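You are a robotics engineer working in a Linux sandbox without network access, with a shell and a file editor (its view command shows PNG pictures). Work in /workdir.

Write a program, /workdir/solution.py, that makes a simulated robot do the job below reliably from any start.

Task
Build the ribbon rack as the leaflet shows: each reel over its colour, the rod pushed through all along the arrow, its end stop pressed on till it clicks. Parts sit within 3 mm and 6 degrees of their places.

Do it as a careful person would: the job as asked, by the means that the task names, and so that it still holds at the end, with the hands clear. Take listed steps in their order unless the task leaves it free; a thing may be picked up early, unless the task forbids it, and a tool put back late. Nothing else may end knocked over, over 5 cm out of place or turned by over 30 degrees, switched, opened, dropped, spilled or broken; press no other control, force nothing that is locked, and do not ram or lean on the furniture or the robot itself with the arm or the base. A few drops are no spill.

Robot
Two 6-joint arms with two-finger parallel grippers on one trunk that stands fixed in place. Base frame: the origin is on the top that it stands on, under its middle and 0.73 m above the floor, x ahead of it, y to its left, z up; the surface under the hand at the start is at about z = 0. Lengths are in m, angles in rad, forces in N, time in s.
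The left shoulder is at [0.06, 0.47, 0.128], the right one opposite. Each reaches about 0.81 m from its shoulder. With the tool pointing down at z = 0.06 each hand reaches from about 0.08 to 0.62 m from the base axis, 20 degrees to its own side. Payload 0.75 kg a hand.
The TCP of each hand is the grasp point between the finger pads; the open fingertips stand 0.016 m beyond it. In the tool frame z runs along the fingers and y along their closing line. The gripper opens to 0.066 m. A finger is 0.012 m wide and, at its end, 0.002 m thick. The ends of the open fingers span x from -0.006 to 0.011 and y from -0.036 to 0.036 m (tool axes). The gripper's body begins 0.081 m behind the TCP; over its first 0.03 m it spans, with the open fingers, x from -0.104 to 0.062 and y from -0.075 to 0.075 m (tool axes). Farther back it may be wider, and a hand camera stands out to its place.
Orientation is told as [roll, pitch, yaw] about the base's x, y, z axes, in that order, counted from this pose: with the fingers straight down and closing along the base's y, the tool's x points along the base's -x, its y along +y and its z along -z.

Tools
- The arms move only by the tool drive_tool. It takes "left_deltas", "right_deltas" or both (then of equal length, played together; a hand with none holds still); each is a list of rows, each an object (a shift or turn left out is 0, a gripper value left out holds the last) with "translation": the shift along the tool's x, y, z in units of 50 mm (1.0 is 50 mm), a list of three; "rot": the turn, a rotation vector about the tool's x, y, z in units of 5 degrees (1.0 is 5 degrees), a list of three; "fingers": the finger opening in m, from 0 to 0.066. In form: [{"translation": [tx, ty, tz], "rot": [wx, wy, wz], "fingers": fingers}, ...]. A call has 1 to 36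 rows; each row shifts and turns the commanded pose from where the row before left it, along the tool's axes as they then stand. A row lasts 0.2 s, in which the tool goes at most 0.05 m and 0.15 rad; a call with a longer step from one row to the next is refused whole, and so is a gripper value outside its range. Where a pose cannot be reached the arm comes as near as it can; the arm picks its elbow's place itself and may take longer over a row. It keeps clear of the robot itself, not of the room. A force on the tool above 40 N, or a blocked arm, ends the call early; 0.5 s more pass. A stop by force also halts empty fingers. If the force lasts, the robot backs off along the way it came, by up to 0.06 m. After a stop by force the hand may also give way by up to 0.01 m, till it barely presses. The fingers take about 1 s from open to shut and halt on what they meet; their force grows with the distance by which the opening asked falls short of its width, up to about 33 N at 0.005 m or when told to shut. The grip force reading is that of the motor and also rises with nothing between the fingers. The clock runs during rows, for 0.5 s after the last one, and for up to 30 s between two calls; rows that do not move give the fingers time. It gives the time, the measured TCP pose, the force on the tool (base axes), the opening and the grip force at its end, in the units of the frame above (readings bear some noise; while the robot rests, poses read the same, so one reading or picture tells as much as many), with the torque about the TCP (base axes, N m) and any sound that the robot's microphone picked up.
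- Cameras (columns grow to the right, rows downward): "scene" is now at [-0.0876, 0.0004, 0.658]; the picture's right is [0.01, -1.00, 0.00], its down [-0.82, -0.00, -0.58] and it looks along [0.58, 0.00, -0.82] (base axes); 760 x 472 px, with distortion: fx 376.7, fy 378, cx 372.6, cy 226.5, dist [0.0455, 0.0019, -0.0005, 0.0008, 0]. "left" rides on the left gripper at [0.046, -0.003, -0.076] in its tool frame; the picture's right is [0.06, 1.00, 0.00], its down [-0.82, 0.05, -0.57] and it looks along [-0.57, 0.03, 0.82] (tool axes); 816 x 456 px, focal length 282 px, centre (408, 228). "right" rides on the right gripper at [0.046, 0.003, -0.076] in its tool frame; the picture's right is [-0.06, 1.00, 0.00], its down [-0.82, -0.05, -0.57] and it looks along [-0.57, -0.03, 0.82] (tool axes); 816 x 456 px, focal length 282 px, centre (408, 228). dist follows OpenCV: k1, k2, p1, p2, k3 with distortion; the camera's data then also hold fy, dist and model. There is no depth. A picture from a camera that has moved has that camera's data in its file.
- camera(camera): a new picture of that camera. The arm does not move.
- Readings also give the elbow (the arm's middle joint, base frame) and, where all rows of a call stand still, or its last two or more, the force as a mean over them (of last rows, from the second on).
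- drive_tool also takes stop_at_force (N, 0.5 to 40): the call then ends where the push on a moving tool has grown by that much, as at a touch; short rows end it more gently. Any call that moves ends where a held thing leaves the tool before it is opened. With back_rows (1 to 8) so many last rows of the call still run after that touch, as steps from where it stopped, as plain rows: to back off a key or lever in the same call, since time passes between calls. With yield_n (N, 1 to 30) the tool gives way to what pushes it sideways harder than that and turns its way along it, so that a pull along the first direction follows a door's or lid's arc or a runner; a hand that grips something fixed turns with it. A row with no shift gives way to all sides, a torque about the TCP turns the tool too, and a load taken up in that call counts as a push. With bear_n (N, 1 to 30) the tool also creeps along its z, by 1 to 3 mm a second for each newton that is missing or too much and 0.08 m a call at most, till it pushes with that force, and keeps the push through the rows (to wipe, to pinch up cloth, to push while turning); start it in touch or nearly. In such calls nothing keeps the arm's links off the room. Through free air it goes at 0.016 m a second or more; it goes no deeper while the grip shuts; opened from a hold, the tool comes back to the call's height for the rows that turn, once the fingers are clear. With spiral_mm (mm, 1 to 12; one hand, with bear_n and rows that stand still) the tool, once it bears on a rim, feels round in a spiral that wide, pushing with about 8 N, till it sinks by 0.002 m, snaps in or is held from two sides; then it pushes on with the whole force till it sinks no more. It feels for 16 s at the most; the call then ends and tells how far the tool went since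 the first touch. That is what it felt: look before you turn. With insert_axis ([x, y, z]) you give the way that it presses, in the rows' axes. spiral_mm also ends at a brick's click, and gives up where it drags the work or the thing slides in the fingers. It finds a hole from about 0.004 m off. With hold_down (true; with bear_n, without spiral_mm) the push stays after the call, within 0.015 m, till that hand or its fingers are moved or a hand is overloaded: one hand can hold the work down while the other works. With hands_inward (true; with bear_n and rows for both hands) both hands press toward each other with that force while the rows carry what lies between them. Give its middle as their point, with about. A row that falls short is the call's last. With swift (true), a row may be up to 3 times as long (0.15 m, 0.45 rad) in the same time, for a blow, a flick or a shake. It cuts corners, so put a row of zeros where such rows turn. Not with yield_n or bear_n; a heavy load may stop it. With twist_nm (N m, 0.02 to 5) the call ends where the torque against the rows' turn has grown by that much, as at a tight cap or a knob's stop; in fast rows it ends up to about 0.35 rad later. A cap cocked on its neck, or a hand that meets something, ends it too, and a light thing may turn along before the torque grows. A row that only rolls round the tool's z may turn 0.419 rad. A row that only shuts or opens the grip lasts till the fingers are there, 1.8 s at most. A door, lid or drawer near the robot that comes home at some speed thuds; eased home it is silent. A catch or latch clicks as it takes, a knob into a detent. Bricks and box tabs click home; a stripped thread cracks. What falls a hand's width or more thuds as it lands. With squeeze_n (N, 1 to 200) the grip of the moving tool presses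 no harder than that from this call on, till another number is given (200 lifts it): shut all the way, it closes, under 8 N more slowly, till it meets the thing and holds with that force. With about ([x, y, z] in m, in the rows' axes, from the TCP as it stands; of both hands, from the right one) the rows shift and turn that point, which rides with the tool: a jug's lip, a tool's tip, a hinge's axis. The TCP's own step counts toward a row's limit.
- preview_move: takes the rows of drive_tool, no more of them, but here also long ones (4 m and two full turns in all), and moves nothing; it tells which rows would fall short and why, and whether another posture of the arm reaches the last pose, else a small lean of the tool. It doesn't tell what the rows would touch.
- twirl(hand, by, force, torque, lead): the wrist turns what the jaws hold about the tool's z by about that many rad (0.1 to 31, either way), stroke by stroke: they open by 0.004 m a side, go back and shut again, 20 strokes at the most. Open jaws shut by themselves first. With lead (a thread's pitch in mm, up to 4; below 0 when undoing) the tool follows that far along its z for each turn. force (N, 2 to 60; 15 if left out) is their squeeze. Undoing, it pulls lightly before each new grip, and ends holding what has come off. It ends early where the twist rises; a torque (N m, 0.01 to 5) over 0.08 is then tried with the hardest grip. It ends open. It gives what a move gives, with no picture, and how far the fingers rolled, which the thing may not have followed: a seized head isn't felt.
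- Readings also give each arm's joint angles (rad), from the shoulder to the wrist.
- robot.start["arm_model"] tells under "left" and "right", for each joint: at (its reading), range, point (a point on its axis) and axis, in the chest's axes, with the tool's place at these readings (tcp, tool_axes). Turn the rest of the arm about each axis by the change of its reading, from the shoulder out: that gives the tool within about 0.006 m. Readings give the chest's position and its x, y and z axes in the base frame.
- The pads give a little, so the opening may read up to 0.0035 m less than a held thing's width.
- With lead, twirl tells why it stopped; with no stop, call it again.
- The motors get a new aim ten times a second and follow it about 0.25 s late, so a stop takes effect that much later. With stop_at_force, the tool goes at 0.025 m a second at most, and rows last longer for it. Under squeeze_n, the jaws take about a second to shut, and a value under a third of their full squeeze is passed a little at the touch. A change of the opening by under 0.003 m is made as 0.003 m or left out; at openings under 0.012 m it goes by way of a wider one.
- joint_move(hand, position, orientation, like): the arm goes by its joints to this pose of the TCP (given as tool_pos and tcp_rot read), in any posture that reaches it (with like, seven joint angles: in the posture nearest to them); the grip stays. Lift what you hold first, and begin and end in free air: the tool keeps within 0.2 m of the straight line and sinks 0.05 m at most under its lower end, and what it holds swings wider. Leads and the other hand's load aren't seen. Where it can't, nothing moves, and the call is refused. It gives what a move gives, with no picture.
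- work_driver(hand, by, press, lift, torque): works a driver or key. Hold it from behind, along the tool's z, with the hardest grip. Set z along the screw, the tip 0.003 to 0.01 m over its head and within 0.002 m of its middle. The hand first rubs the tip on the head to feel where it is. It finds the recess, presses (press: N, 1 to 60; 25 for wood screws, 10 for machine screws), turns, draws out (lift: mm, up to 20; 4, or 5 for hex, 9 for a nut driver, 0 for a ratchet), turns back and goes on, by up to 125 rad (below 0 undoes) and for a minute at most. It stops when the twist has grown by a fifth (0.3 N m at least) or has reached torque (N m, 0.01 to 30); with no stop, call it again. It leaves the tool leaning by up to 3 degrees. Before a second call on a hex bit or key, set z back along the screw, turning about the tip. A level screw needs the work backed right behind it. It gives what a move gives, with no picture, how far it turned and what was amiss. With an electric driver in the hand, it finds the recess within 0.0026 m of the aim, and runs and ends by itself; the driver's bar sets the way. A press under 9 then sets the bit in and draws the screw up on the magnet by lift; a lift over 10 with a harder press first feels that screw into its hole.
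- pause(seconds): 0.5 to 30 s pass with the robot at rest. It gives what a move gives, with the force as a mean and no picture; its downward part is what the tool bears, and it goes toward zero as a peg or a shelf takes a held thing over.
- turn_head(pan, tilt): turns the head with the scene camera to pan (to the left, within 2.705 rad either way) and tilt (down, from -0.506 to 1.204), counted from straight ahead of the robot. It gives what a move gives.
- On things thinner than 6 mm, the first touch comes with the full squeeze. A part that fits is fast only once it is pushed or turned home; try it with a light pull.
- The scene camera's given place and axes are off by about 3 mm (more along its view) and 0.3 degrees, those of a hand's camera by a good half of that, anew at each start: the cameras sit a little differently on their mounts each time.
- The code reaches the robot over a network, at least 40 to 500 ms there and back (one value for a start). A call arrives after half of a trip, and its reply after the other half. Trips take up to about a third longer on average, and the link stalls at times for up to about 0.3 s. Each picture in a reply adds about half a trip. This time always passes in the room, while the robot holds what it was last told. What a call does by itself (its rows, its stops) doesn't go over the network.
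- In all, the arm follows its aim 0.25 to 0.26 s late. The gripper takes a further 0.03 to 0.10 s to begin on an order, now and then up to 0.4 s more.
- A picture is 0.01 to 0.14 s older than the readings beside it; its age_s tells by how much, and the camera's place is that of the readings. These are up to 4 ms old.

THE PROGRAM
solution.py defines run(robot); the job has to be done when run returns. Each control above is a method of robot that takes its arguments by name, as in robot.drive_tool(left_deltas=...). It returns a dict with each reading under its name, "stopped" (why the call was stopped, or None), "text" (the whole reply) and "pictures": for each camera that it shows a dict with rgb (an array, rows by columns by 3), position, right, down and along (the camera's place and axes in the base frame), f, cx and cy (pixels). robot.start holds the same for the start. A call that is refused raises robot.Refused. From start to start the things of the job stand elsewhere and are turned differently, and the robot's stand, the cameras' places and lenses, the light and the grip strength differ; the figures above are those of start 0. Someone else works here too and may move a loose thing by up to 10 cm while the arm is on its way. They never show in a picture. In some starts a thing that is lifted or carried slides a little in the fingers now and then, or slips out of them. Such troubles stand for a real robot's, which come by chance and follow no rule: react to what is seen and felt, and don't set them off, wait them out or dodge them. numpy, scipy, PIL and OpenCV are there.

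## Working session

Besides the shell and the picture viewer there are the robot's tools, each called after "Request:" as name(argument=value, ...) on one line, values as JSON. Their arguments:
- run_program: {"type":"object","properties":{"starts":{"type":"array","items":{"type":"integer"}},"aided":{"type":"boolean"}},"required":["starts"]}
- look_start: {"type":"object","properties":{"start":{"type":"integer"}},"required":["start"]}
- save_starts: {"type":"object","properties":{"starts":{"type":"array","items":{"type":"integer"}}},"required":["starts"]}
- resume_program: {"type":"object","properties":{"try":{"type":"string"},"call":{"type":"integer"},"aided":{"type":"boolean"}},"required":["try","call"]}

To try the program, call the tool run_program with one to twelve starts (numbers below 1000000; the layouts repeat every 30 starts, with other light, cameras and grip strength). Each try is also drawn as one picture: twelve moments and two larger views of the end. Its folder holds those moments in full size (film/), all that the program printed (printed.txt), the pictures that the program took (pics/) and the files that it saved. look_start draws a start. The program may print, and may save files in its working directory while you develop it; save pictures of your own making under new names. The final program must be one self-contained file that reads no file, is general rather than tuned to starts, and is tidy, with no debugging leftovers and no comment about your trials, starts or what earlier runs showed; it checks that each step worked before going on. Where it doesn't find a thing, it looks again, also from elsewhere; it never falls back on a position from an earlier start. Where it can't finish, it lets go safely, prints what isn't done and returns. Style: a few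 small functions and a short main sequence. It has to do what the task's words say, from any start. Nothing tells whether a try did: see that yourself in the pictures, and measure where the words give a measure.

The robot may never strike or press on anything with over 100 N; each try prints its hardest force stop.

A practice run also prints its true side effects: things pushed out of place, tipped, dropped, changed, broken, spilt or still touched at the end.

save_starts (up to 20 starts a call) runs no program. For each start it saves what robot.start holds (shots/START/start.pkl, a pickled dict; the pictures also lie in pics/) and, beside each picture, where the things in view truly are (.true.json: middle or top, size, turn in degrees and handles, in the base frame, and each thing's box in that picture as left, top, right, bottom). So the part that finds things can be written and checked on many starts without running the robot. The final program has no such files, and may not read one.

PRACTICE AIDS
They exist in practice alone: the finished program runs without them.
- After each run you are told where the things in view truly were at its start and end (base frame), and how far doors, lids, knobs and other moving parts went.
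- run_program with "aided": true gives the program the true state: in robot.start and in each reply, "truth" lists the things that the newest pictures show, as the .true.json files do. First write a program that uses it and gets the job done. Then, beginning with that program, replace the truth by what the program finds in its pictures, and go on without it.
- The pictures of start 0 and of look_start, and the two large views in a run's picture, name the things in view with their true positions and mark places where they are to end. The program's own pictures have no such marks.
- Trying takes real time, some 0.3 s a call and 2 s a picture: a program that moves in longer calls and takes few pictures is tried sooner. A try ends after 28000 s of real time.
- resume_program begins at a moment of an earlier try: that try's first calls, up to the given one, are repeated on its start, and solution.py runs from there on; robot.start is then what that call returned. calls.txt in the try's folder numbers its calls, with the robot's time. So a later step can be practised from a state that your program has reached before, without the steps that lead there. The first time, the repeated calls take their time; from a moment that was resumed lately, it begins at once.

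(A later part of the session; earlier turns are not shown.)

View /workdir/runs/075_start310/film.png

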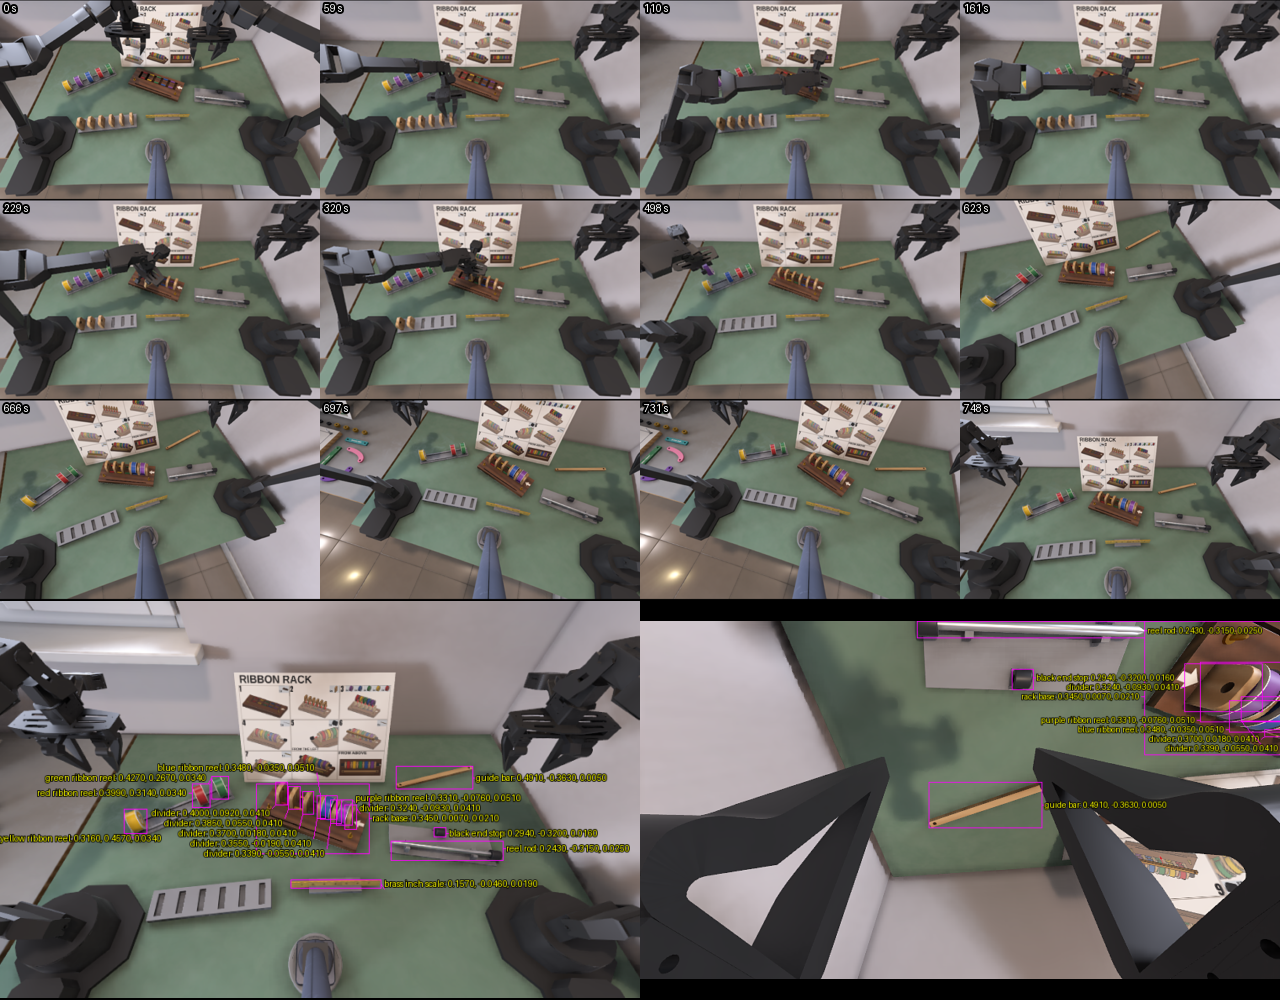

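View /workdir/runs/075_start309/film.png

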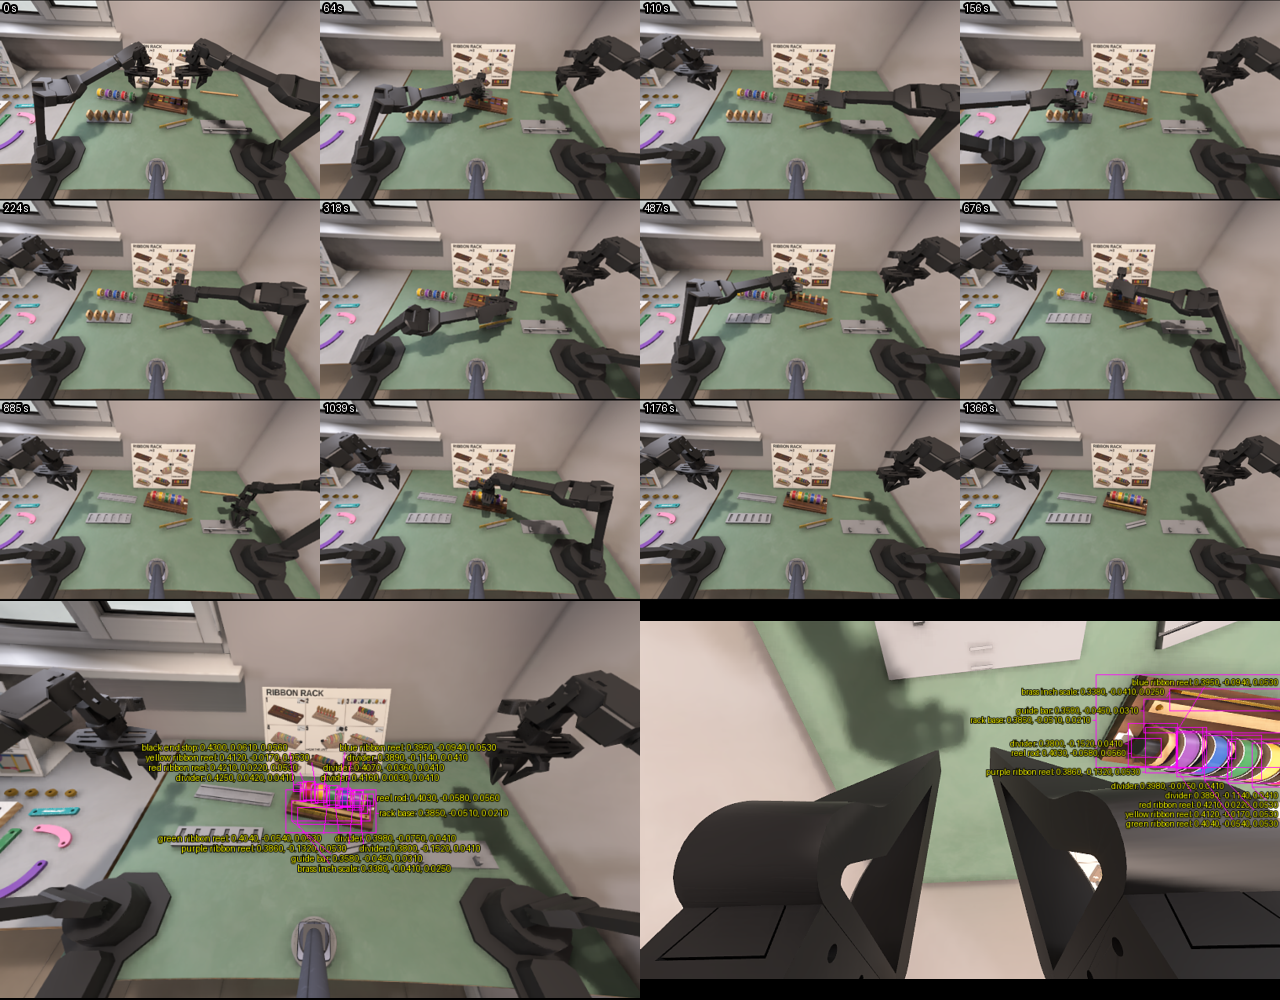

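```bash
cd /workdir && cmp solution.py final_a.py && echo same && wc -l solution.py && ls && cat src/90_main*
```

```text
same
1656 solution.py
__pycache__
build.py
bundle.py
dev.py
dry.py
dry_a.txt
dry_b.txt
e.py
e1.py
ed.py
ends.py
ends_a.txt
final_a.py
full.py
log.txt
mont.py
pics
res.py
runs
shots
sights.pkl
solution.py
src
src_ctx10
src_ctx11
src_ctx12
src_ctx13
src_ctx14
src_ctx5
src_ctx7
src_ctx8
src_ctx9
src_old
src_v3
start0
t1.py
t10.py
t11.py
t12.py
t13.py
t14.py
t15.py
t16.py
t17.py
t18.py
t2.py
t20.py
t21.py
t22.py
t23.py
t24.py
t25.py
t26.py
t27.py
t28.py
t3.py
t30.py
t31.py
t32.py
t33.py
t34.py
t35.py
t36.py
t37.py
t38.py
t4.py
t40.py
t41.py
t42.py
t43.py
t44.py
t45.py
t46.py
t5.py
t50.py
t51.py
t52.py
t53.py
t54.py
t55.py
t6.py
t7.py
t8.py
t9.py
tq.py
tr.py
v
xlib.py
zoom.py


# ---------------------------------------------------------------- the job

GLANCES = (0, 0), (0.3, 0.08), (-0.3, 0.08), (0, -0.15)
TRIES = 5


def survey(robot, kit, supports, near):
    """Finds these supports with the things on them, turning the head to look again where one is missed."""
    pan, tilt = robot.start['head pan, tilt']
    for glance, (aside, down) in enumerate(GLANCES):
        if glance:
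            robot.turn_head(pan=pan + aside, tilt=tilt + down)
        view = Overview(robot.camera(camera='scene')['pictures']['scene'])
        supports = [support for support in supports if not kit.locate(view, support, near)]
        overview(view, kit)  # dev
        if not supports:
            return
    raise Trouble(f'the {supports[0].name} is not found')


def get_ready(robot, kit):
    hands = [Hand(robot, side, kit) for side in ('left', 'right')]
    hands[0].mate, hands[1].mate = hands[::-1]
    for hand in hands:
        hand.jump(hand.home)
        hand.calibrate()
    return hands


def recover(robot, hands, kit):
    """Takes the hands out of the way and looks anew where the things are."""
    for hand in sorted(hands, key=lambda hand: bool(hand.load)):
        withdraw(hand)
        if not hand.load:
            hand.jump(hand.home)
        if norm(hand.offset) > 15 * MM:
            hand.pose = hand.reading
    free, before = [b for b in kit.parts if all(b is not hand.load for hand in hands)], kit.base.pose
    wanted = [kit.base, *(b if b.missing else b.on for b in free)]
    survey(robot, kit, list(dict.fromkeys(wanted)), 0.15)
    for hand in hands:
        if hand.load:
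            hand.way = hand.way._replace(put_as=kit.base.pose @ inv(before) @ hand.way.put_as)


def steps(kit):
    """The leaflet's steps, each as its name, its function and what that needs besides the hands and the kit."""
    slots, cradles = from_the_right(kit.base, SLOTS), from_the_right(kit.base, CRADLES.values())
    dividers, reels = sorted(kit.dividers, key=lambda b: b.pose[1, 3]), {CRADLES[b.name]: b for b in kit.reels}
    return [*((f'divider {i + 1}', set_divider, dividers[i], x) for i, x in enumerate(slots)),
            *((reels[x].name, set_reel, reels[x], x, cradles[i + 1:]) for i, x in enumerate(cradles)),
            ('threading the rod', thread_rod), ('pushing the rod home', push_rod_home), ('end stop', set_stop),
            ('guide bar', set_bar), ('scale', set_scale)]


def persist(robot, hands, kit, name, task, *needs):
    save(name, kit, hands)  # dev
    for attempt in range(TRIES):
        try:
            if attempt:
                save(f'{name} trouble{attempt}', kit, hands)  # dev
                recover(robot, hands, kit)
            for hand in hands:
                hand.jump(hand.aim)
            return task(hands, kit, *needs)
        except (Trouble, robot.Refused) as trouble:
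            print(f'{name}: {trouble}')
            note('TROUBLE', name, trouble)  # dev
    raise Trouble(f'gave up after {TRIES} attempts')


def put_down(hand):
    """Lays the load on the barest spot of the table within the hand's reach."""
    load, others = hand.load, [b for b in hand.world if b is not hand.load]
    points = apply(load.pose, np.linspace(0, load.shape.corners[::5], 5).reshape(-1, 3))
    moves = [shift(*np.r_[(x, y * hand.sign) - load.pose[:2, 3], -points[:, 2].min()]) for x in np.arange(0.1, 0.6, 0.05) for y in np.arange(0.1, 0.5, 0.05)]
    best = max(moves, key=lambda move: min(hand.margin(move @ hand.pose) * 2 * MM,
                                           *(b.distance(apply(move, points)) for b in others))) @ hand.pose
    hand.fly(step(z=25) @ best)
    hand.sink(best)
    let_go(hand, load, hand.way.width + 12)


def finish(robot, hands):
    for hand in hands:
        try:
            withdraw(hand)
            if hand.load:
                put_down(hand)
                hand.park()
        except (Trouble, robot.Refused) as trouble:
            print(f'The {hand.side} hand could not be taken clear: {trouble}')


def run(robot):
    robot = Counted(robot)  # dev
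    kit, hands, todo = Kit(), [], [('the whole rack',)]
    try:
        hands = get_ready(robot, kit)
        survey(robot, kit, [b for b in kit if b.on is b], 1.0)
        todo = steps(kit)
        while todo:
            persist(robot, hands, kit, *todo[0])
            del todo[0]
    except (Trouble, robot.Refused) as trouble:
        print(f"Not done: {', '.join(name for name, *_ in todo)} ({trouble}).")
    finish(robot, hands)
```

```bash
cd /workdir && cat src/36_kit* src/70_steps*
```

```text
class Kit(list):
    """All the things, each group laid out as it is packed, till a picture tells where it stands."""

    def __init__(self):
        def thing(name, shape, on=None, at=(0, 0, 0)):
            self.append(Body(name, shape, step(*at), on))
            return self[-1]
        super().__init__()
        self.base, self.bar = thing('base', BASE), thing('guide bar', BAR)
        tray = thing('divider tray', DIVIDER_TRAY)
        self.dividers = [thing('divider', DIVIDER, tray, (44 * (i - 2.5), 0, 6)) for i in range(6)]
        tray = thing('rod tray', ROD_TRAY)
        self.rod, self.stop = thing('rod', ROD, tray, (0, 0, 25)), thing('end stop', STOP, tray, (0, -51, 16))
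        self.scale = thing('scale', SCALE, thing('scale holder', SCALE_TRAY), (0, 0, 4))
        tray = thing('reel tray', REEL_TRAY)
        self.reels = [thing('reel', ANY_REEL, tray, (55 * (i - 2), 0, 34)) for i in range(5)]
        self.leaflet = thing('leaflet', LEAFLET, at=(2000, 0, 0))
        self.parts, self.sides = [*self.dividers, *self.reels, self.rod, self.stop, self.bar, self.scale], (-1.0, 1.0)

    def split(self, support):
        """A support with what rests on it, and all else."""
        return [b for b in self if b.on is support], [b for b in self if b.on is not support]

    def free_space(self, points):
        """How far these points keep from the leaflet and from the table's sides, where there may be walls."""
        return min(self.leaflet.distance(points), points[:, 1].min() - self.sides[0], self.sides[1] - points[:, 1].max())

    def locate(self, view, support, near=1.0):
        group, others = self.split(support)
        if support.missing:
            return self.search(view, support)
        if support is self.leaflet:
            self.sides = view.table[:, 1].min(), view.table[:, 1].max()
            support.pose = shift(self.base.pose[0, 3] + 0.13, self.base.pose[1, 3]) @ turn(z=-90)
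            return fit(view, group, others, support.pose, in_metres((90, 35, 0.01, 0.01, 0.01, 8)))[0] > 0.2
        if support is self.reels[0].on and self.reels[0].name == 'reel':
            view.find(group, others)
            self.tell_colours(view)
            near = 0.03
        return view.find(group, others, near) > FOUND

    def search(self, view, part):
        """Looks for a missing part where it was last, and all over the table, whichever side it lies on."""
        others = [b for b in self if b is not part]
        best = max(FOUND, view.resemblance([part], others) + 0.15)
        for lying in (np.eye(4), turn(x=90), turn(y=90)):
            heights = apply(lying, part.shape.corners)[:, 2]
            guess = Body(part.name, part.shape, shift(z=-heights.min()) @ lying)
            score = view.find([guess], others) if np.ptp(heights) < 0.065 else 0
            if score > best:
                best, part.pose, part.on, part.loose = score, guess.pose, part, False
        part.missing = best <= FOUND
        return not part.missing

    def tell_colours(self, view):
        costs = [[-view.resemblance([Body(name, shape, reel.pose)], [b for b in self if b is not reel])
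                  for name, shape in REELS.items()] for reel in self.reels]
        note(np.round(costs, 2))  # dev
        for reel, index in zip(self.reels, linear_sum_assignment(costs)[1]):
            reel.name, reel.shape = list(REELS.items())[index]


# ---------------------------------------------------------------- dividers and reels

REEL_SLIP = (1, 0.5, 0.5, 0.01, 0.5, 0.5), (1, 8, 8, 0.01, 0.5, 0.5)


def slot(base, x):
    return base.pose @ step(x, ROW, DECK - 12)


def cradle(base, x):
    return base.pose @ step(x, ROW, DECK + 29.3)


def divider_ways(pose, seat):
    grips = [(abs(pitch - 20) / 10, step(z=36) @ turn(z=90) @ lean(pitch), 12) for pitch in range(-30, 41, 10)]
    grips += [(pitch / 15 + edge / 20, step(0, -edge, 39) @ turn(z=90) @ lean(pitch), 12) for pitch in (35, 45) for edge in (10, 20)]
    grips += [(9, step(z=36) @ lean(pitch), 46) for pitch in (-25, -10, 10, 25)]
    return [Way(*grip, pose @ a, seat @ b) for grip in grips for a in FLIPS for b in FLIPS]


def reel_ways(pose, seat):
    in_tray = pose[2, 3] < (DECK + 20) * MM
    return [Way(max(abs(pitch - 18) / 10, (pitch - 23) / 3) + abs(roll) / 30,
                step(0, -3, 20.5) @ turn(z=90) @ lean(pitch) @ step(-8, 0, -16), 24, pose @ a @ turn(x=roll), seat @ b)
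            for pitch in range(2, 43, 8) for roll in ((-30, -15, 0) if in_tray else (0,)) for a in FLIPS for b in FLIPS]


def standing_places(base, y=FRONT):
    return [on_deck(base, base.pose, x, y) for x in range(-80, 81, 20)]


def move_divider(hand, part, base, seat):
    def enter(aim):
        return any(lower(hand, pose, 7) and lower(hand, pose, 0.5) for pose in (aim @ step(*nudge) for nudge in cross(2, 2)))
    way = pick(hand, part, divider_ways(part.pose, seat), 45, gap=12)
    seat = way.put_as
    spots = [shift(*(place - seat)[:3, 3]) @ seat for place in standing_places(base, FRONT - 0.4 * (way.width - 12))]
    spot = max(spots, key=lambda spot: min(hand.margin(hand.carrying(spot)), 8) / 4 - norm(spot - seat) / 0.02)
    rest(hand, base, spot, 1)
    if abs(seat[2, 3] - spot[2, 3]) < MM:
        hand.feel(hand.pose)
        let_go(hand, base, way.width + 12)
        part.loose = True
        return
    hand.move(step(z=34) @ hand.pose, hand.carrying(step(z=46) @ seat), pace=0.008)
    insert(hand, base, seat, 22, enter, (0.6, 0.7, 2.5, 1, 1, 0.5), (1, 0.4, 0.1, 0.2, 0.5, 0.5), cross(1, 1.2))
    let_go(hand, base, way.width + 12)
    check_from_aside(hand, part, seat, (0.5, 3, 3, 8, 0.5, 0.5))


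def move_reel(hand, part, base, seat):
    def enter(aim):
        return lower(hand, aim, 39) and set_down(hand, base, aim, 3.5, REEL_SLIP, 16)
    seat = pick(hand, part, reel_ways(part.pose, seat), 15).put_as
    approach(hand, base, seat @ step(0, -25, 46), REEL_SLIP)
    insert(hand, base, seat, 52, enter, (0.7, 2, 3, 9, 1, 1), REEL_SLIP, [(x, 0) for x in (0, -1.8, 1.8, -3.5, 3.5)])
    let_go(hand, base, 32)
    check_seated(hand, part, seat, [(1, 0.3, 2, 0.01, 1, 1), (1, 9, 4, 0.01, 1, 1)])


def from_the_right(base, places):
    return sorted(places, key=lambda x: slot(base, x)[1, 3])


def set_divider(hands, kit, part, x):
    deliver(hands, part, kit.base, slot(kit.base, x), standing_places(kit.base), divider_ways, move_divider)


def set_reel(hands, kit, part, x, free):
    deliver(hands, part, kit.base, cradle(kit.base, x), [cradle(kit.base, at) for at in free], reel_ways, move_reel)
```

```bash
cd /workdir && cat src/60_handling* && cat ends.py && head -60 ends_a.txt
```

```text
# ---------------------------------------------------------------- picking and placing

FLIPS = np.eye(4), turn(z=180)
BETWEEN_PADS = 1, 0, 1, 0, 1, 0
SNUG, LOOSE = (1, 1, 0.3, 1, 1, 1), (4, 4, 0.5, 0.5, 0.5, 4)


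def lean(pitch):
    """A tool that closes along y and points down and, by the pitch, along x; its camera is on the side of -x."""
    return turn(y=-pitch) @ DOWN


Way = namedtuple('Way', 'cost grip width taken_as put_as')


def worth(hand, way):
    """The least room that a way of moving a part leaves the arm, less the way's own cost; the last bit of room counts most."""
    room = min(hand.margin(shift(z=z) @ pose @ way.grip) for pose in (way.taken_as, way.put_as) for z in (0, 0.095))
    return room - 1.5 * max(6 - room, 0) - way.cost


def crowding(hand, part, way):
    """A cost for fingers that come within 3 mm of the table or of other things, and for the hand within 12 mm."""
    fingers = np.vstack([(FINGER_POINTS + (0, way.width / 2 + 5, 0)) * (1, side, 1) for side in (-1, 1)]) * MM
    gaps = [3 * MM]
    for tool in (way.taken_as @ way.grip, way.put_as @ way.grip):
        near = [b for b in hand.world if b is not part and norm(b.pose[:3, 3] - tool[:3, 3]) < b.shape.radius + 0.13]
        for points, spare in ((apply(tool, fingers), 0), (apply(tool, HAND_BULK), 9 * MM)):
            gaps += [gap - spare for gap in (points[:, 2].min(), *(b.distance(points) for b in near))]
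    return 3 * (3 - min(gaps) / MM)


def best_way(hand, part, ways):
    costs = [(crowding(hand, part, way), way) for way in ways]
    for cost, way in sorted(costs, key=lambda entry: entry[0] - worth(hand, entry[1]))[:50]:
        if cost > 24:
            continue
        hand.grip(way.width + 16)
        if all(hand.reaches(hand.as_read(pose @ way.grip)) for pose in (way.taken_as, way.put_as)):
            note(' WAY', hand.side, worth(hand, way), way.cost, crowding(hand, part, way), way.width, hand.inverse(way.taken_as @ way.grip).round().tolist(), hand.inverse(way.put_as @ way.grip).round().tolist())  # dev
            return way
        note(' refused', worth(hand, way))  # dev
    raise Trouble(f'the {hand.side} arm finds no way to reach the {part.name} and its place')


def backed(tool, distance):
    """This tool pose, drawn back (mm) as steeply as it can go without moving along its closing line."""
    way = np.array([0, 0, 1]) - tool[2, 1] * tool[:3, 1]
    return step(*way * distance / norm(way)) @ tool


def grasp(hand, part, way, clear, slack=None, gap=10, peek=0):
    """Comes down on a part from so far (mm) above its grip and shuts the fingers on it, after a peek from along its x."""
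    part.pose, grip, width = way.taken_as, way.grip, way.width
    above = step(z=25 + 30 * abs((part.pose @ grip)[2, 1]))
    hand.grip(width + 24)
    hand.fly(hand.roomy([above @ backed(part.pose @ step(x) @ grip, clear) for x in (peek, peek / 2, 0)], 2))
    hand.sight(part.on, FIRST_LOOK)
    hand.move(backed(part.pose @ grip, clear + 5))
    view = hand.sight(part.on)
    if not hand.measure(view, part, slack or (LOOSE if part.loose else SNUG)):
        shot(hand, view, 'missing')  # dev
        part.missing = True
        raise Lost(f'the {part.name} is not where it was')
    shot(hand, view, 'pick')  # dev
    goal = part.pose @ grip
    hand.grip(width + gap)
    hand.settle(backed(goal, clear), goal, (2, 1.5, 3, 1, 1, 1), tries=range(4))
    hand.sink(goal, pace=0.005)
    note('  at part', between(part.pose, hand.pose @ inv(grip)))  # dev
    hand.grip(0)
    for rise in (1.5, 3, 4.5):
        if hand.opening / MM > width + 0.8:
            note('  opening', hand.opening * 1000, 'rise', rise)  # dev
            hand.grip(width + gap)
            hand.feel(step(z=rise) @ goal, pace=0.0005)
            hand.grip(0)
    if not -4 < hand.opening / MM - width < 0.8:
        note('  opening', hand.opening * 1000)  # dev
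        raise Lost(f'the {part.name} was not gripped')
    hand.load, hand.way, hand.source = part, way._replace(taken_as=part.pose), part.on
    part.on, part.loose, part.missing = None, False, False
    hand.hold = from_twist(between(hand.pose, goal) * BETWEEN_PADS) @ inv(grip)
    note('  hold', hand.opening * 1000, between(inv(grip), hand.hold))  # dev


def pick(hand, part, ways, clear, **manner):
    """Takes a part in the best of these ways, unless the hand has it already, and returns that way."""
    if hand.load is not part:
        grasp(hand, part, best_way(hand, part, ways), clear, **manner)
        hand.feel(step(z=15) @ hand.pose, pace=0.004)
        hand.move(hand.raised(hand.pose))
    return hand.way


def let_go(hand, support, opening):
    part, hand.load = hand.load, None
    hand.grip(opening)
    part.on = support
    hand.feel(backed(hand.pose, 12), pace=0.003)
    hand.move(backed(hand.pose, 30))


def withdraw(hand):
    """Takes a hand up and away, with its load if it still has one."""
    if not hand.holds():
        part, hand.load = hand.load, None
        if part:
            part.pose, part.on, part.loose, part.missing = hand.way.taken_as, hand.source, True, True
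        hand.grip(hand.opening / MM + 10)
    hand.feel(backed(hand.pose, 12), pace=0.003)
    hand.park()


def on_deck(base, pose, x, y):
    """This upright pose, shifted to stand at a place (mm) on the deck."""
    return shift(*apply(base.pose, np.array([x, y, DECK]) * MM) - pose[:3, 3]) @ pose


def height(part, seat):
    return (part.pose[2, 3] - seat[2, 3]) / MM


def approach(hand, base, pose, slip):
    """Carries the load to 25 mm above a pose and looks how it is held; it may have slid by about the slip."""
    hand.fly(hand.carrying(step(z=25) @ pose))
    hand.measure(hand.sight(base, FIRST_LOOK), hand.load, slip)


def lower(hand, seat, z, spare=3):
    """Lowers the load to a height above its seat (mm). Tells whether it got there without being held up."""
    hand.feel(hand.carrying(step(z=z) @ seat))
    note('  DOWN', z, between(seat, hand.load.pose), hand.force, CALLS[0])  # dev
    return height(hand.load, seat) < z + spare


def rest(hand, base, spot, along):
    """Presses the load on a spot of the deck. Level there at a known height, it shows how far along an axis it is held."""
    part, free = hand.load, np.eye(6)[along]
    level = 1 - np.eye(6)[2] - np.eye(6)[4 - along]
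    approach(hand, base, spot, (0.3, 0.3, 0.01, 0.3, 0.3, 0.5))
    lower(hand, spot, -7)
    view = hand.sight(base)
    part.pose = spot @ from_twist(between(spot, part.pose) * level)
    keep(hand, view, 'square%d' % CALLS[0])  # dev
    hand.measure(view, part, 0.01 + 0.4 * level + 2.6 * free)
    shot(hand, view, 'resting')  # dev
    note('  THEN resting', between(spot, part.pose), CALLS[0])  # dev


def cross(x, y):
    """No shift, then one to each side along x and along y."""
    return (0, 0), (-x, 0), (x, 0), (0, -y), (0, y)


def insert(hand, base, seat, above, enter, within, slip, asides):
    """Lines the load up so far (mm) above its seat and has enter lead it in, aiming aside by each of some shifts in turn."""
    part = hand.load
    for aside in asides:
        aim = seat @ step(*aside)
        start = step(z=above) @ aim
        if height(part, start) < 0:
            hand.feel(step(z=-height(part, start)) @ hand.pose, pace=0.004)
        hand.move(hand.carrying(step(z=4) @ start), pace=0.008)
        view = hand.sight(base)
        hand.measure(view, part, slip)
        shot(hand, view, 'above')  # dev
        hand.settle(hand.carrying(start), hand.carrying(step(z=-10) @ start), within, hand.hold)
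        note(' START', part.name, asides.index(aside), between(start, part.pose), CALLS[0])  # dev
        if enter(aim):
            note(' INSERT ok', part.name, aside)  # dev
            return
        note(' INSERT failed', part.name, aside)  # dev
    raise Trouble(f'the {part.name} does not go into its place')


def set_down(hand, base, seat, z, slip, short):
    """Lowers the load the last of the way, and looks whether it has got to less than so much (mm) above its seat."""
    lower(hand, seat, z)
    view = hand.sight(base)
    hand.measure(view, hand.load, slip)
    shot(hand, view, 'in')  # dev
    note('  THEN', between(seat, hand.load.pose), CALLS[0])  # dev
    return height(hand.load, seat) < short


def check_seated(hand, part, seat, slack, spare=4.5, look=NEXT_LOOK):
    """Looks whether all corners of a part lie within so many mm of their places."""
    part.pose, part.loose = seat, True
    view = hand.sight(part.on, look)
    seen = hand.measure(view, part, slack)
    note(' SEATED', part.name, seen, between(seat, part.pose), abs(apply(part.pose - seat, part.shape.corners)).max() * 1000, CALLS[0])  # dev
    shot(hand, view, 'seated')  # dev
    if not seen or abs(apply(part.pose - seat, part.shape.corners)).max() > spare * MM:
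        raise Trouble(f'the {part.name} does not sit right')
    part.loose = False


def check_from_aside(hand, part, seat, slack, spare=4.5):
    """Steps back and aside to look at a part's face, where its height and tilt show."""
    back = shift(*-0.07 * hand.pose[:2, 2]) @ hand.pose
    lookouts = [hand.raised(back @ shift(y=far)) for far in (-0.09, -0.06, 0.09, 0.06)]
    hand.fly(hand.roomy(lookouts, 5))
    check_seated(hand, part, seat, slack, spare, FIRST_LOOK)
    part.pose = seat


def sits(part, seat):
    return part.on is not None and not part.loose and norm(part.pose[:3, 3] - seat[:3, 3]) < 4 * MM


def make_way(worker):
    if worker.mate.pose[1, 3] * worker.mate.sign < 0.3:
        worker.mate.park()


def deliver(hands, part, base, seat, free_seats, ways, move):
    """Brings a part to its seat with one hand or, where none reaches both, by way of a free seat."""
    def value(plan):
        return min(max(worth(hand, way) for way in ways(a, b)) for hand, a, b in plan) - 7 * len(plan)
    for hand in hands:
        if hand.load is part:
            move(hand, part, base, seat)
    if sits(part, seat):
        return
    plans = [[(hand, part.pose, seat)] for hand in hands]
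    first, second = sorted(hands, key=lambda hand: norm(hand.shoulder - part.pose[:3, 3]))
    plan = max(plans + [[(first, part.pose, via), (second, via, seat)] for via in free_seats], key=value)
    note('PLAN', part.name, [(hand.side, round(max(worth(hand, way) for way in ways(a, b))), round((inv(base.pose) @ b)[0, 3] * 1000)) for hand, a, b in plan])  # dev
    for hand, _, goal in plan:
        make_way(hand)
        move(hand, part, base, goal)
"""ends.py file : worst miss of each kind of part, from the 'truly, at the end' figures (x y z yaw in mm/deg; base, 6 dividers, red yellow green blue purple, rod, bar, scale, stop)"""
import sys, numpy as np
for l in open(sys.argv[1]):
    s,*v=l.replace(';',' ').split(); v=np.array(v,float).reshape(-1,4); b=v[0]; a=np.radians(b[3])
    R=np.array([[np.cos(a),np.sin(a)],[-np.sin(a),np.cos(a)]]); p=np.c_[(v[1:,:2]-b[:2])@R.T,v[1:,2]]
    p[:6]=p[:6][np.argsort(p[:6,0])]
    want=np.array([(x,18,41) for x in range(-100,101,40)]+[(x,18,53) for x in range(-80,81,40)]+[(2.8,18,56),(0,-28,31),(0,-48,25),(-117.7,18,56)])
    d=np.linalg.norm(p-want,axis=1); t=abs((v[1:,3]-b[3]+45)%90-45)
    print(s,' '.join('%s %.1f/%.0f'%(n,d[i:j].max(),t[i:j].max()) for n,i,j in (('div',0,6),('reel',6,11),('rod',11,12),('bar',12,13),('scale',13,14),('stop',14,15))),'| stop-rod %.1f'%(p[11,0]-p[14,0]))
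300 360 4 21 -104; 401 97 41 77; 392 58 41 77; 382 19 41 77; 373 -20 41 77; 364 -59 41 -104; 354 -97 41 -104; 396 77 53 166; 386 38 53 166; 377 0 53 166; 368 -40 53 166; 358 -77 53 -14; 376 -2 56 166; 333 11 31 76; 314 16 25 -104; 405 116 56 166
301 373 -44 21 -83; 378 58 41 97; 383 18 41 97; 388 -22 41 97; 394 -61 41 97; 399 -101 41 97; 404 -141 41 97; 382 36 53 -173; 387 -3 53 -173; 392 -40 53 -173; 397 -79 53 -173; 402 -120 53 -173; 392 -44 56 -173; 345 -47 31 97; 326 -49 25 -83; 376 77 56 -173
302 321 2 21 -85; 330 103 41 -85; 334 63 41 95; 337 23 41 95; 340 -16 41 94; 343 -57 41 95; 347 -96 41 95; 332 82 53 -175; 336 43 53 -175; 339 3 53 -175; 342 -35 53 -176; 345 -76 53 -175; 339 1 56 5; 292 0 31 -85; 273 -2 25 -85; 328 122 56 5
303 396 -58 21 -117; 459 22 41 -118; 440 -13 41 -118; 422 -49 41 -118; 403 -84 41 -117; 385 -120 41 -117; 366 -155 41 -117; 449 3 53 153; 431 -33 53 153; 412 -68 53 152; 394 -104 53 -27; 376 -138 53 153; 411 -69 56 153; 371 -45 31 -117; 354 -36 25 -118; 467 39 56 -27
304 398 -56 21 -74; 389 45 41 -75; 400 7 41 105; 410 -32 41 -75; 421 -70 41 -75; 432 -109 41 -74; 443 -147 41 -74; 396 26 53 -164; 406 -12 53 -165; 416 -49 53 15; 427 -88 53 -165; 438 -127 53 -165; 417 -53 56 -164; 372 -63 31 -75; 352 -69 25 -74; 384 64 56 16
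305 397 4 21 -113; 453 88 41 -113; 438 52 41 -113; 422 15 41 67; 406 -22 41 67; 391 -59 41 67; 375 -95 41 -113; 446 69 53 157; 430 32 53 157; 416 -2 53 157; 399 -41 53 157; 384 -76 53 157; 414 -6 56 157; 372 15 31 67; 353 22 25 -113; 462 106 56 157
306 343 -57 21 -96; 372 41 41 84; 368 1 41 84; 364 -39 41 84; 360 -79 41 84; 356 -119 41 -96; 351 -158 41 -96; 371 20 53 174; 366 -19 53 174; 363 -61 53 174; 359 -98 53 172; 355 -138 53 174; 362 -61 56 174; 316 -54 31 84; 296 -51 25 -96; 375 60 56 174
307 395 -44 21 -79; 394 57 41 101; 401 18 41 101; 409 -21 41 101; 416 -60 41 100; 424 -99 41 101; 431 -139 41 -79; 399 37 53 -169; 406 -1 53 -169; 413 -39 53 11; 421 -78 53 9; 428 -118 53 10; 414 -43 56 -169; 367 -49 31 -79; 347 -54 25 -79; 391 77 56 12
308 372 -36 21 -84; 379 65 41 97; 383 25 41 97; 387 -14 41 97; 392 -54 41 -83; 396 -94 41 -83; 401 -134 41 -84; 380 44 53 -173; 385 5 53 -174; 389 -34 53 -174; 394 -74 53 -176; 397 -112 53 -174; 390 -39 56 -174; 344 -39 31 -83; 324 -42 25 -84; 376 82 56 -175
309 385 -51 21 -103; 425 42 41 -103; 416 3 41 -103; 407 -36 41 -103; 398 -75 41 -103; 389 -114 41 -103; 380 -152 41 -103; 421 22 53 -13; 412 -17 53 167; 404 -54 53 167; 395 -94 53 165; 386 -132 53 167; 403 -58 56 167; 358 -45 31 -103; 338 -41 25 -103; 430 61 56 -13
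311 407 -36 21 -94; 433 62 41 86; 430 22 41 86; 427 -18 41 -94; 424 -58 41 -94; 421 -98 41 -94; 418 -137 41 -94; 431 41 53 175; 428 2 53 176; 426 -36 53 177; 422 -78 53 175; 419 -116 53 176; 426 -40 56 176; 379 -34 31 -94; 360 -32 25 -94; 435 81 56 176
```

```bash
cd /workdir && cat src/35_find* && cat src/10_shapes* && ls runs | tail -30
```

```text
# ---------------------------------------------------------------- searching the table

FOUND = 0.66
TONE_SPREAD = np.float32([0.6, 0.13, 0.16])
TABLE_TOP = np.mgrid[0.04:0.72:0.006, -0.66:0.66:0.006, 0:1].reshape(3, -1).T
TABLE_TONE = tone(np.array(TABLE))


def unlike(tones, wanted):
    """From 0 to 1, how much tones differ from the wanted ones; strong colours may differ more."""
    square = np.square((tones - np.float32(wanted)) / TONE_SPREAD).sum(-1) / (1 + norm(wanted[..., 1:], axis=-1)) ** 2
    return square / (1 + square)


class Overview(View):
    """A picture of the whole table, its colour cast taken out by the table's own colour."""

    def __init__(self, picture):
        super().__init__(picture)
        self.tones = np.float32(tone(self.rgb))
        near = self.tones_at(TABLE_TOP[norm((TABLE_TOP - (0.2, 0, 0)) / (0.25, 0.5, 1), axis=1) < 1][::11])
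        alike = unlike(near[:, None], near) < 0.2
        self.tones += TABLE_TONE - np.median(near[alike[alike.sum(1).argmax()]], axis=0)
        bare = TABLE_TOP[unlike(self.tones_at(TABLE_TOP), TABLE_TONE) < 0.1, :2]
        self.table = TABLE_TOP[Delaunay(bare[ConvexHull(bare).vertices]).find_simplex(TABLE_TOP[:, :2]) >= 0]

    def tones_at(self, points):
        pixels = np.clip(self.project(points)[0] + 0.5, 0, self.size - 1).astype(int)
        return self.tones[pixels[..., 1], pixels[..., 0]]

    def probes(self, bodies, others, count):
        """Points on some bodies and close round them, and the tones that they may show; an unknown colour is any ribbon's."""
        corners = self.project(np.vstack([apply(b.pose, b.shape.corners) for b in bodies]))[0]
        (left, top), (right, bottom) = np.clip([corners.min(0) - 5, corners.max(0) + 5], 0, self.size).astype(int)
        grid = np.mgrid[left:right + 1, top:bottom + 1]
        pixels, size = grid.reshape(2, -1).T, grid.shape[1:]
        depth, body, _, colour, shade = self.cast(bodies + others, pixels)
        close = cv2.dilate(np.uint8((body >= 0) & (body < len(bodies))).reshape(size), np.ones((7, 7)))
        pick = np.random.default_rng(0).permutation(np.flatnonzero(close))[:count]
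        paints = RIBBONS.values() if np.isnan(colour).any() else [TABLE]
        drawn = [np.float32(np.where(np.isnan(colour), paint, colour) * (1 - 0.8 * shade[:, None])) for paint in paints]
        wanted = [tone(cv2.GaussianBlur(d.reshape(*size, 3), (0, 0), 1.1).reshape(-1, 3)[pick]) for d in drawn]
        points = self.pose[:3, 3] + self.rays(pixels) * np.nan_to_num(depth, posinf=0)[:, None]
        return np.where(body[:, None] < 0, self.on_level(pixels, 0), points)[pick], np.array(wanted)

    def misfit(self, points, wanted):
        tones = self.tones_at(points)
        return np.min([unlike(tones, w[:points.shape[-2]]) for w in wanted], axis=0).mean(-1)

    def resemblance(self, bodies, others):
        """From 0 to 1, how well the picture bears out the colours and the edges of these bodies."""
        return 0.75 * (1 - self.misfit(*self.probes(bodies, others, 2000))) + 0.25 * agreement(self, bodies, others)[0]

    def candidates(self, bodies, places):
        """The likeliest poses for the first body, with the rest fixed to it; yaws count from the line of sight."""
        home, ahead, found = bodies[0].pose, shift(0.32, self.pose[1, 3]), []
        bearings = np.arctan2(places[:, 1] - self.pose[1, 3], places[:, 0] - self.pose[0, 3])
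        frames = np.tile(np.eye(4), (len(places), 1, 1))
        frames[:, :3, :3], frames[:, :3, 3] = Rotation.from_rotvec(np.outer(bearings, (0, 0, 1))).as_matrix(), places
        for yaw in np.arange(0, 360, min(0.7 / bodies[0].shape.radius, 15)):
            level = turn(z=yaw) @ shift(*-home[:2, 3]) @ home
            points, wanted = self.probes([Body(b.name, b.shape, ahead @ level @ inv(home) @ b.pose) for b in bodies], [], 600)
            best = frames
            for count, kept in ((25, 400), (120, 40), (600, 3)):
                misfit = self.misfit((points[:count] - ahead[:3, 3]) @ best[:, :3, :3].swapaxes(1, 2) + best[:, None, :3, 3], wanted)
                best = best[np.argsort(misfit)[:kept]]
            found += zip(np.sort(misfit), best @ level)
        poses = []
        for _, pose in sorted(found, key=lambda entry: entry[0]):
            if len(poses) < 4 and all(norm(between(pose, other) / in_metres([15] * 6)) > 1 for other in poses):
                poses.append(pose)
        return poses

    def polish(self, bodies, others):
        """Slides and turns the bodies a little, first onto their colours and then onto their edges."""
        points, wanted = self.probes(bodies, others, 1200)
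        pivot, best, random = shift(*bodies[0].pose[:3, 3]), np.zeros(6), np.random.default_rng(0)
        for spread in (8, 5, 3, 1.5):
            twists = [best, *(best + in_metres(random.normal(0, spread, (100, 6)) * (1, 1, 0, 0, 0, 0.3)))]
            best = twists[self.misfit(np.array([apply(pivot @ from_twist(t) @ inv(pivot), points) for t in twists]), wanted).argmin()]
        move_bodies(bodies, pivot, best)
        fit(self, bodies, others, pivot, in_metres((2, 2, 0.01, 0.01, 0.01, 1.5)), wide=False)

    def find(self, bodies, others, near=1.0):
        """Slides and turns the bodies as one to where the picture shows them best. Returns the resemblance there."""
        first, results = bodies[0], []
        places = self.table[norm(self.table[:, :2] - first.pose[:2, 3], axis=1) < near]
        height = apply(first.pose, first.shape.corners)[:, 2].mean()
        places = places[unlike(self.tones_at(places + (0, 0, height)), TABLE_TONE) > 0.2]
        places = places[self.cast(others, self.project(places + (0, 0, height))[0])[1] < 0]
        for pose in self.candidates(bodies, places):
            move_bodies(bodies, np.eye(4), to_twist(pose @ inv(first.pose)))
            self.polish(bodies, others)
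            results.append((self.resemblance(bodies, others), first.pose))
        note('   find', first.name, len(places), *[float(r[0]) for r in results])  # dev
        score, pose = max(results, key=lambda result: result[0], default=(0, first.pose))
        move_bodies(bodies, np.eye(4), to_twist(pose @ inv(first.pose)))
        return score


# ---------------------------------------------------------------- shapes

class Shape:
    """Convex solids, each given in mm as (first end polygon, second end polygon, colour)."""

    def __init__(self, solids):
        normals, offsets, ends, faces, owners, starts = [], [], [], [], [], []
        for index, (a, b, _) in enumerate(solids):
            a, b = np.array(a) * MM, np.array(b) * MM
            a2, b2, first, count = np.roll(a, -1, 0), np.roll(b, -1, 0), len(normals), len(a)
            normal = np.vstack([np.cross(b2 - a, b - a2), np.cross(a, a2).sum(0), np.cross(b, b2).sum(0)])
            normal /= norm(normal, axis=1, keepdims=True)
            on_face = np.vstack([a, a[0], b[0]])
            normal *= np.sign(((on_face - (a + b).mean(0) / 2) * normal).sum(1))[:, None]
            starts.append(first)
            normals += list(normal)
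            offsets += list((normal * on_face).sum(1))
            for i in range(count):
                ends += [(a[i], b[i]), (a[i], a2[i]), (b[i], b2[i])]
                faces += [(first + i, first + other) for other in ((i - 1) % count, count, count + 1)]
                owners += [index] * 3
        self.normals, self.offsets, self.starts = np.float32(normals), np.float32(offsets), starts
        self.ends, self.faces, self.owners = np.array(ends), np.array(faces), np.array(owners)
        self.colours = np.array([solid[2] for solid in solids], float)
        self.corners = self.ends[:, 0]
        self.radius = norm(self.ends, axis=2).max()

    def silhouette(self, eye):
        facing = self.normals @ eye > self.offsets
        rim = facing[self.faces[:, 0]] != facing[self.faces[:, 1]]
        return self.ends[rim], self.owners[rim]

    def cast(self, eye, rays):
        """Depth of the first solid on each ray, its index and the index of its face."""
        depth, (solid, face) = np.full(len(rays), np.inf), np.zeros((2, len(rays)), int)
        near = norm(np.cross(rays, eye), axis=1) < self.radius * norm(rays, axis=1)
        slope = np.float32(rays[near]) @ self.normals.T + np.float32(1e-12)
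        cut = np.float32(self.offsets - self.normals @ eye) / slope
        enter = np.maximum.reduceat(np.where(slope < 0, cut, -np.inf), self.starts, axis=1)
        leave = np.minimum.reduceat(np.where(slope > 0, cut, np.inf), self.starts, axis=1)
        enter[(enter >= leave) | (enter < 0)] = np.inf
        depth[near], solid[near] = enter.min(1), enter.argmin(1)
        face[near] = abs(cut - depth[near, None]).argmin(1)
        return depth, solid, face


def prism(axis, low, high, polygon, colour, upper=None):
    ends = (polygon, low), (polygon if upper is None else upper, high)
    return (*(np.insert(np.array(p, float), axis, at, axis=1) for p, at in ends), colour)


def box(x, y, z, colour):
    return prism(2, *z, [(x[0], y[0]), (x[1], y[0]), (x[1], y[1]), (x[0], y[1])], colour)


def disc(axis, low, high, radius, colour, at=(0, 0), upper=None, sides=20):
    angles = np.arange(sides) * 2 * np.pi / sides
    ring = np.c_[np.cos(angles), np.sin(angles)] * (1 + 3.3 / sides ** 2)
    return prism(axis, low, high, ring * radius + at, colour, ring * (upper or radius) + at)


def spots(half, radius, colour, at=(0, 0), sides=20):
    """Round marks on the two faces of a part that is twice so thick along x."""
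    return [disc(0, *around(side * half, 0.02), radius, colour, at, sides=sides) for side in (-1, 1)]


def around(middle, half):
    return middle - half, middle + half


class Body:
    """A shape at a pose, and the body that it rests on: itself where that is the table, none where it is in a hand.

    The pose of a loose body is known only roughly, so it is no landmark. A missing one has to be searched for.
    """
    loose = missing = False

    def __init__(self, name, shape, pose, on=None):
        self.name, self.shape, self.pose, self.on = name, shape, pose, on or self

    def distance(self, points):
        """About how far the nearest of these points is from the body."""
        beyond = apply(inv(self.pose), points) @ self.shape.normals.T - self.shape.offsets
        return np.maximum.reduceat(beyond, self.shape.starts, axis=1).min()
067_start49
068_start126
068_start129
068_start130
068_start131
068_start132
068_start133
068_start134
068_start139
068_start141
068_start143
068_start144
068_start149
069_start134
070_start134
071_start141
072_start129
073_start134
074_start300
074_start301
074_start302
074_start303
075_start304
075_start305
075_start306
075_start307
075_start308
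075_start309
075_start310
075_start311
```

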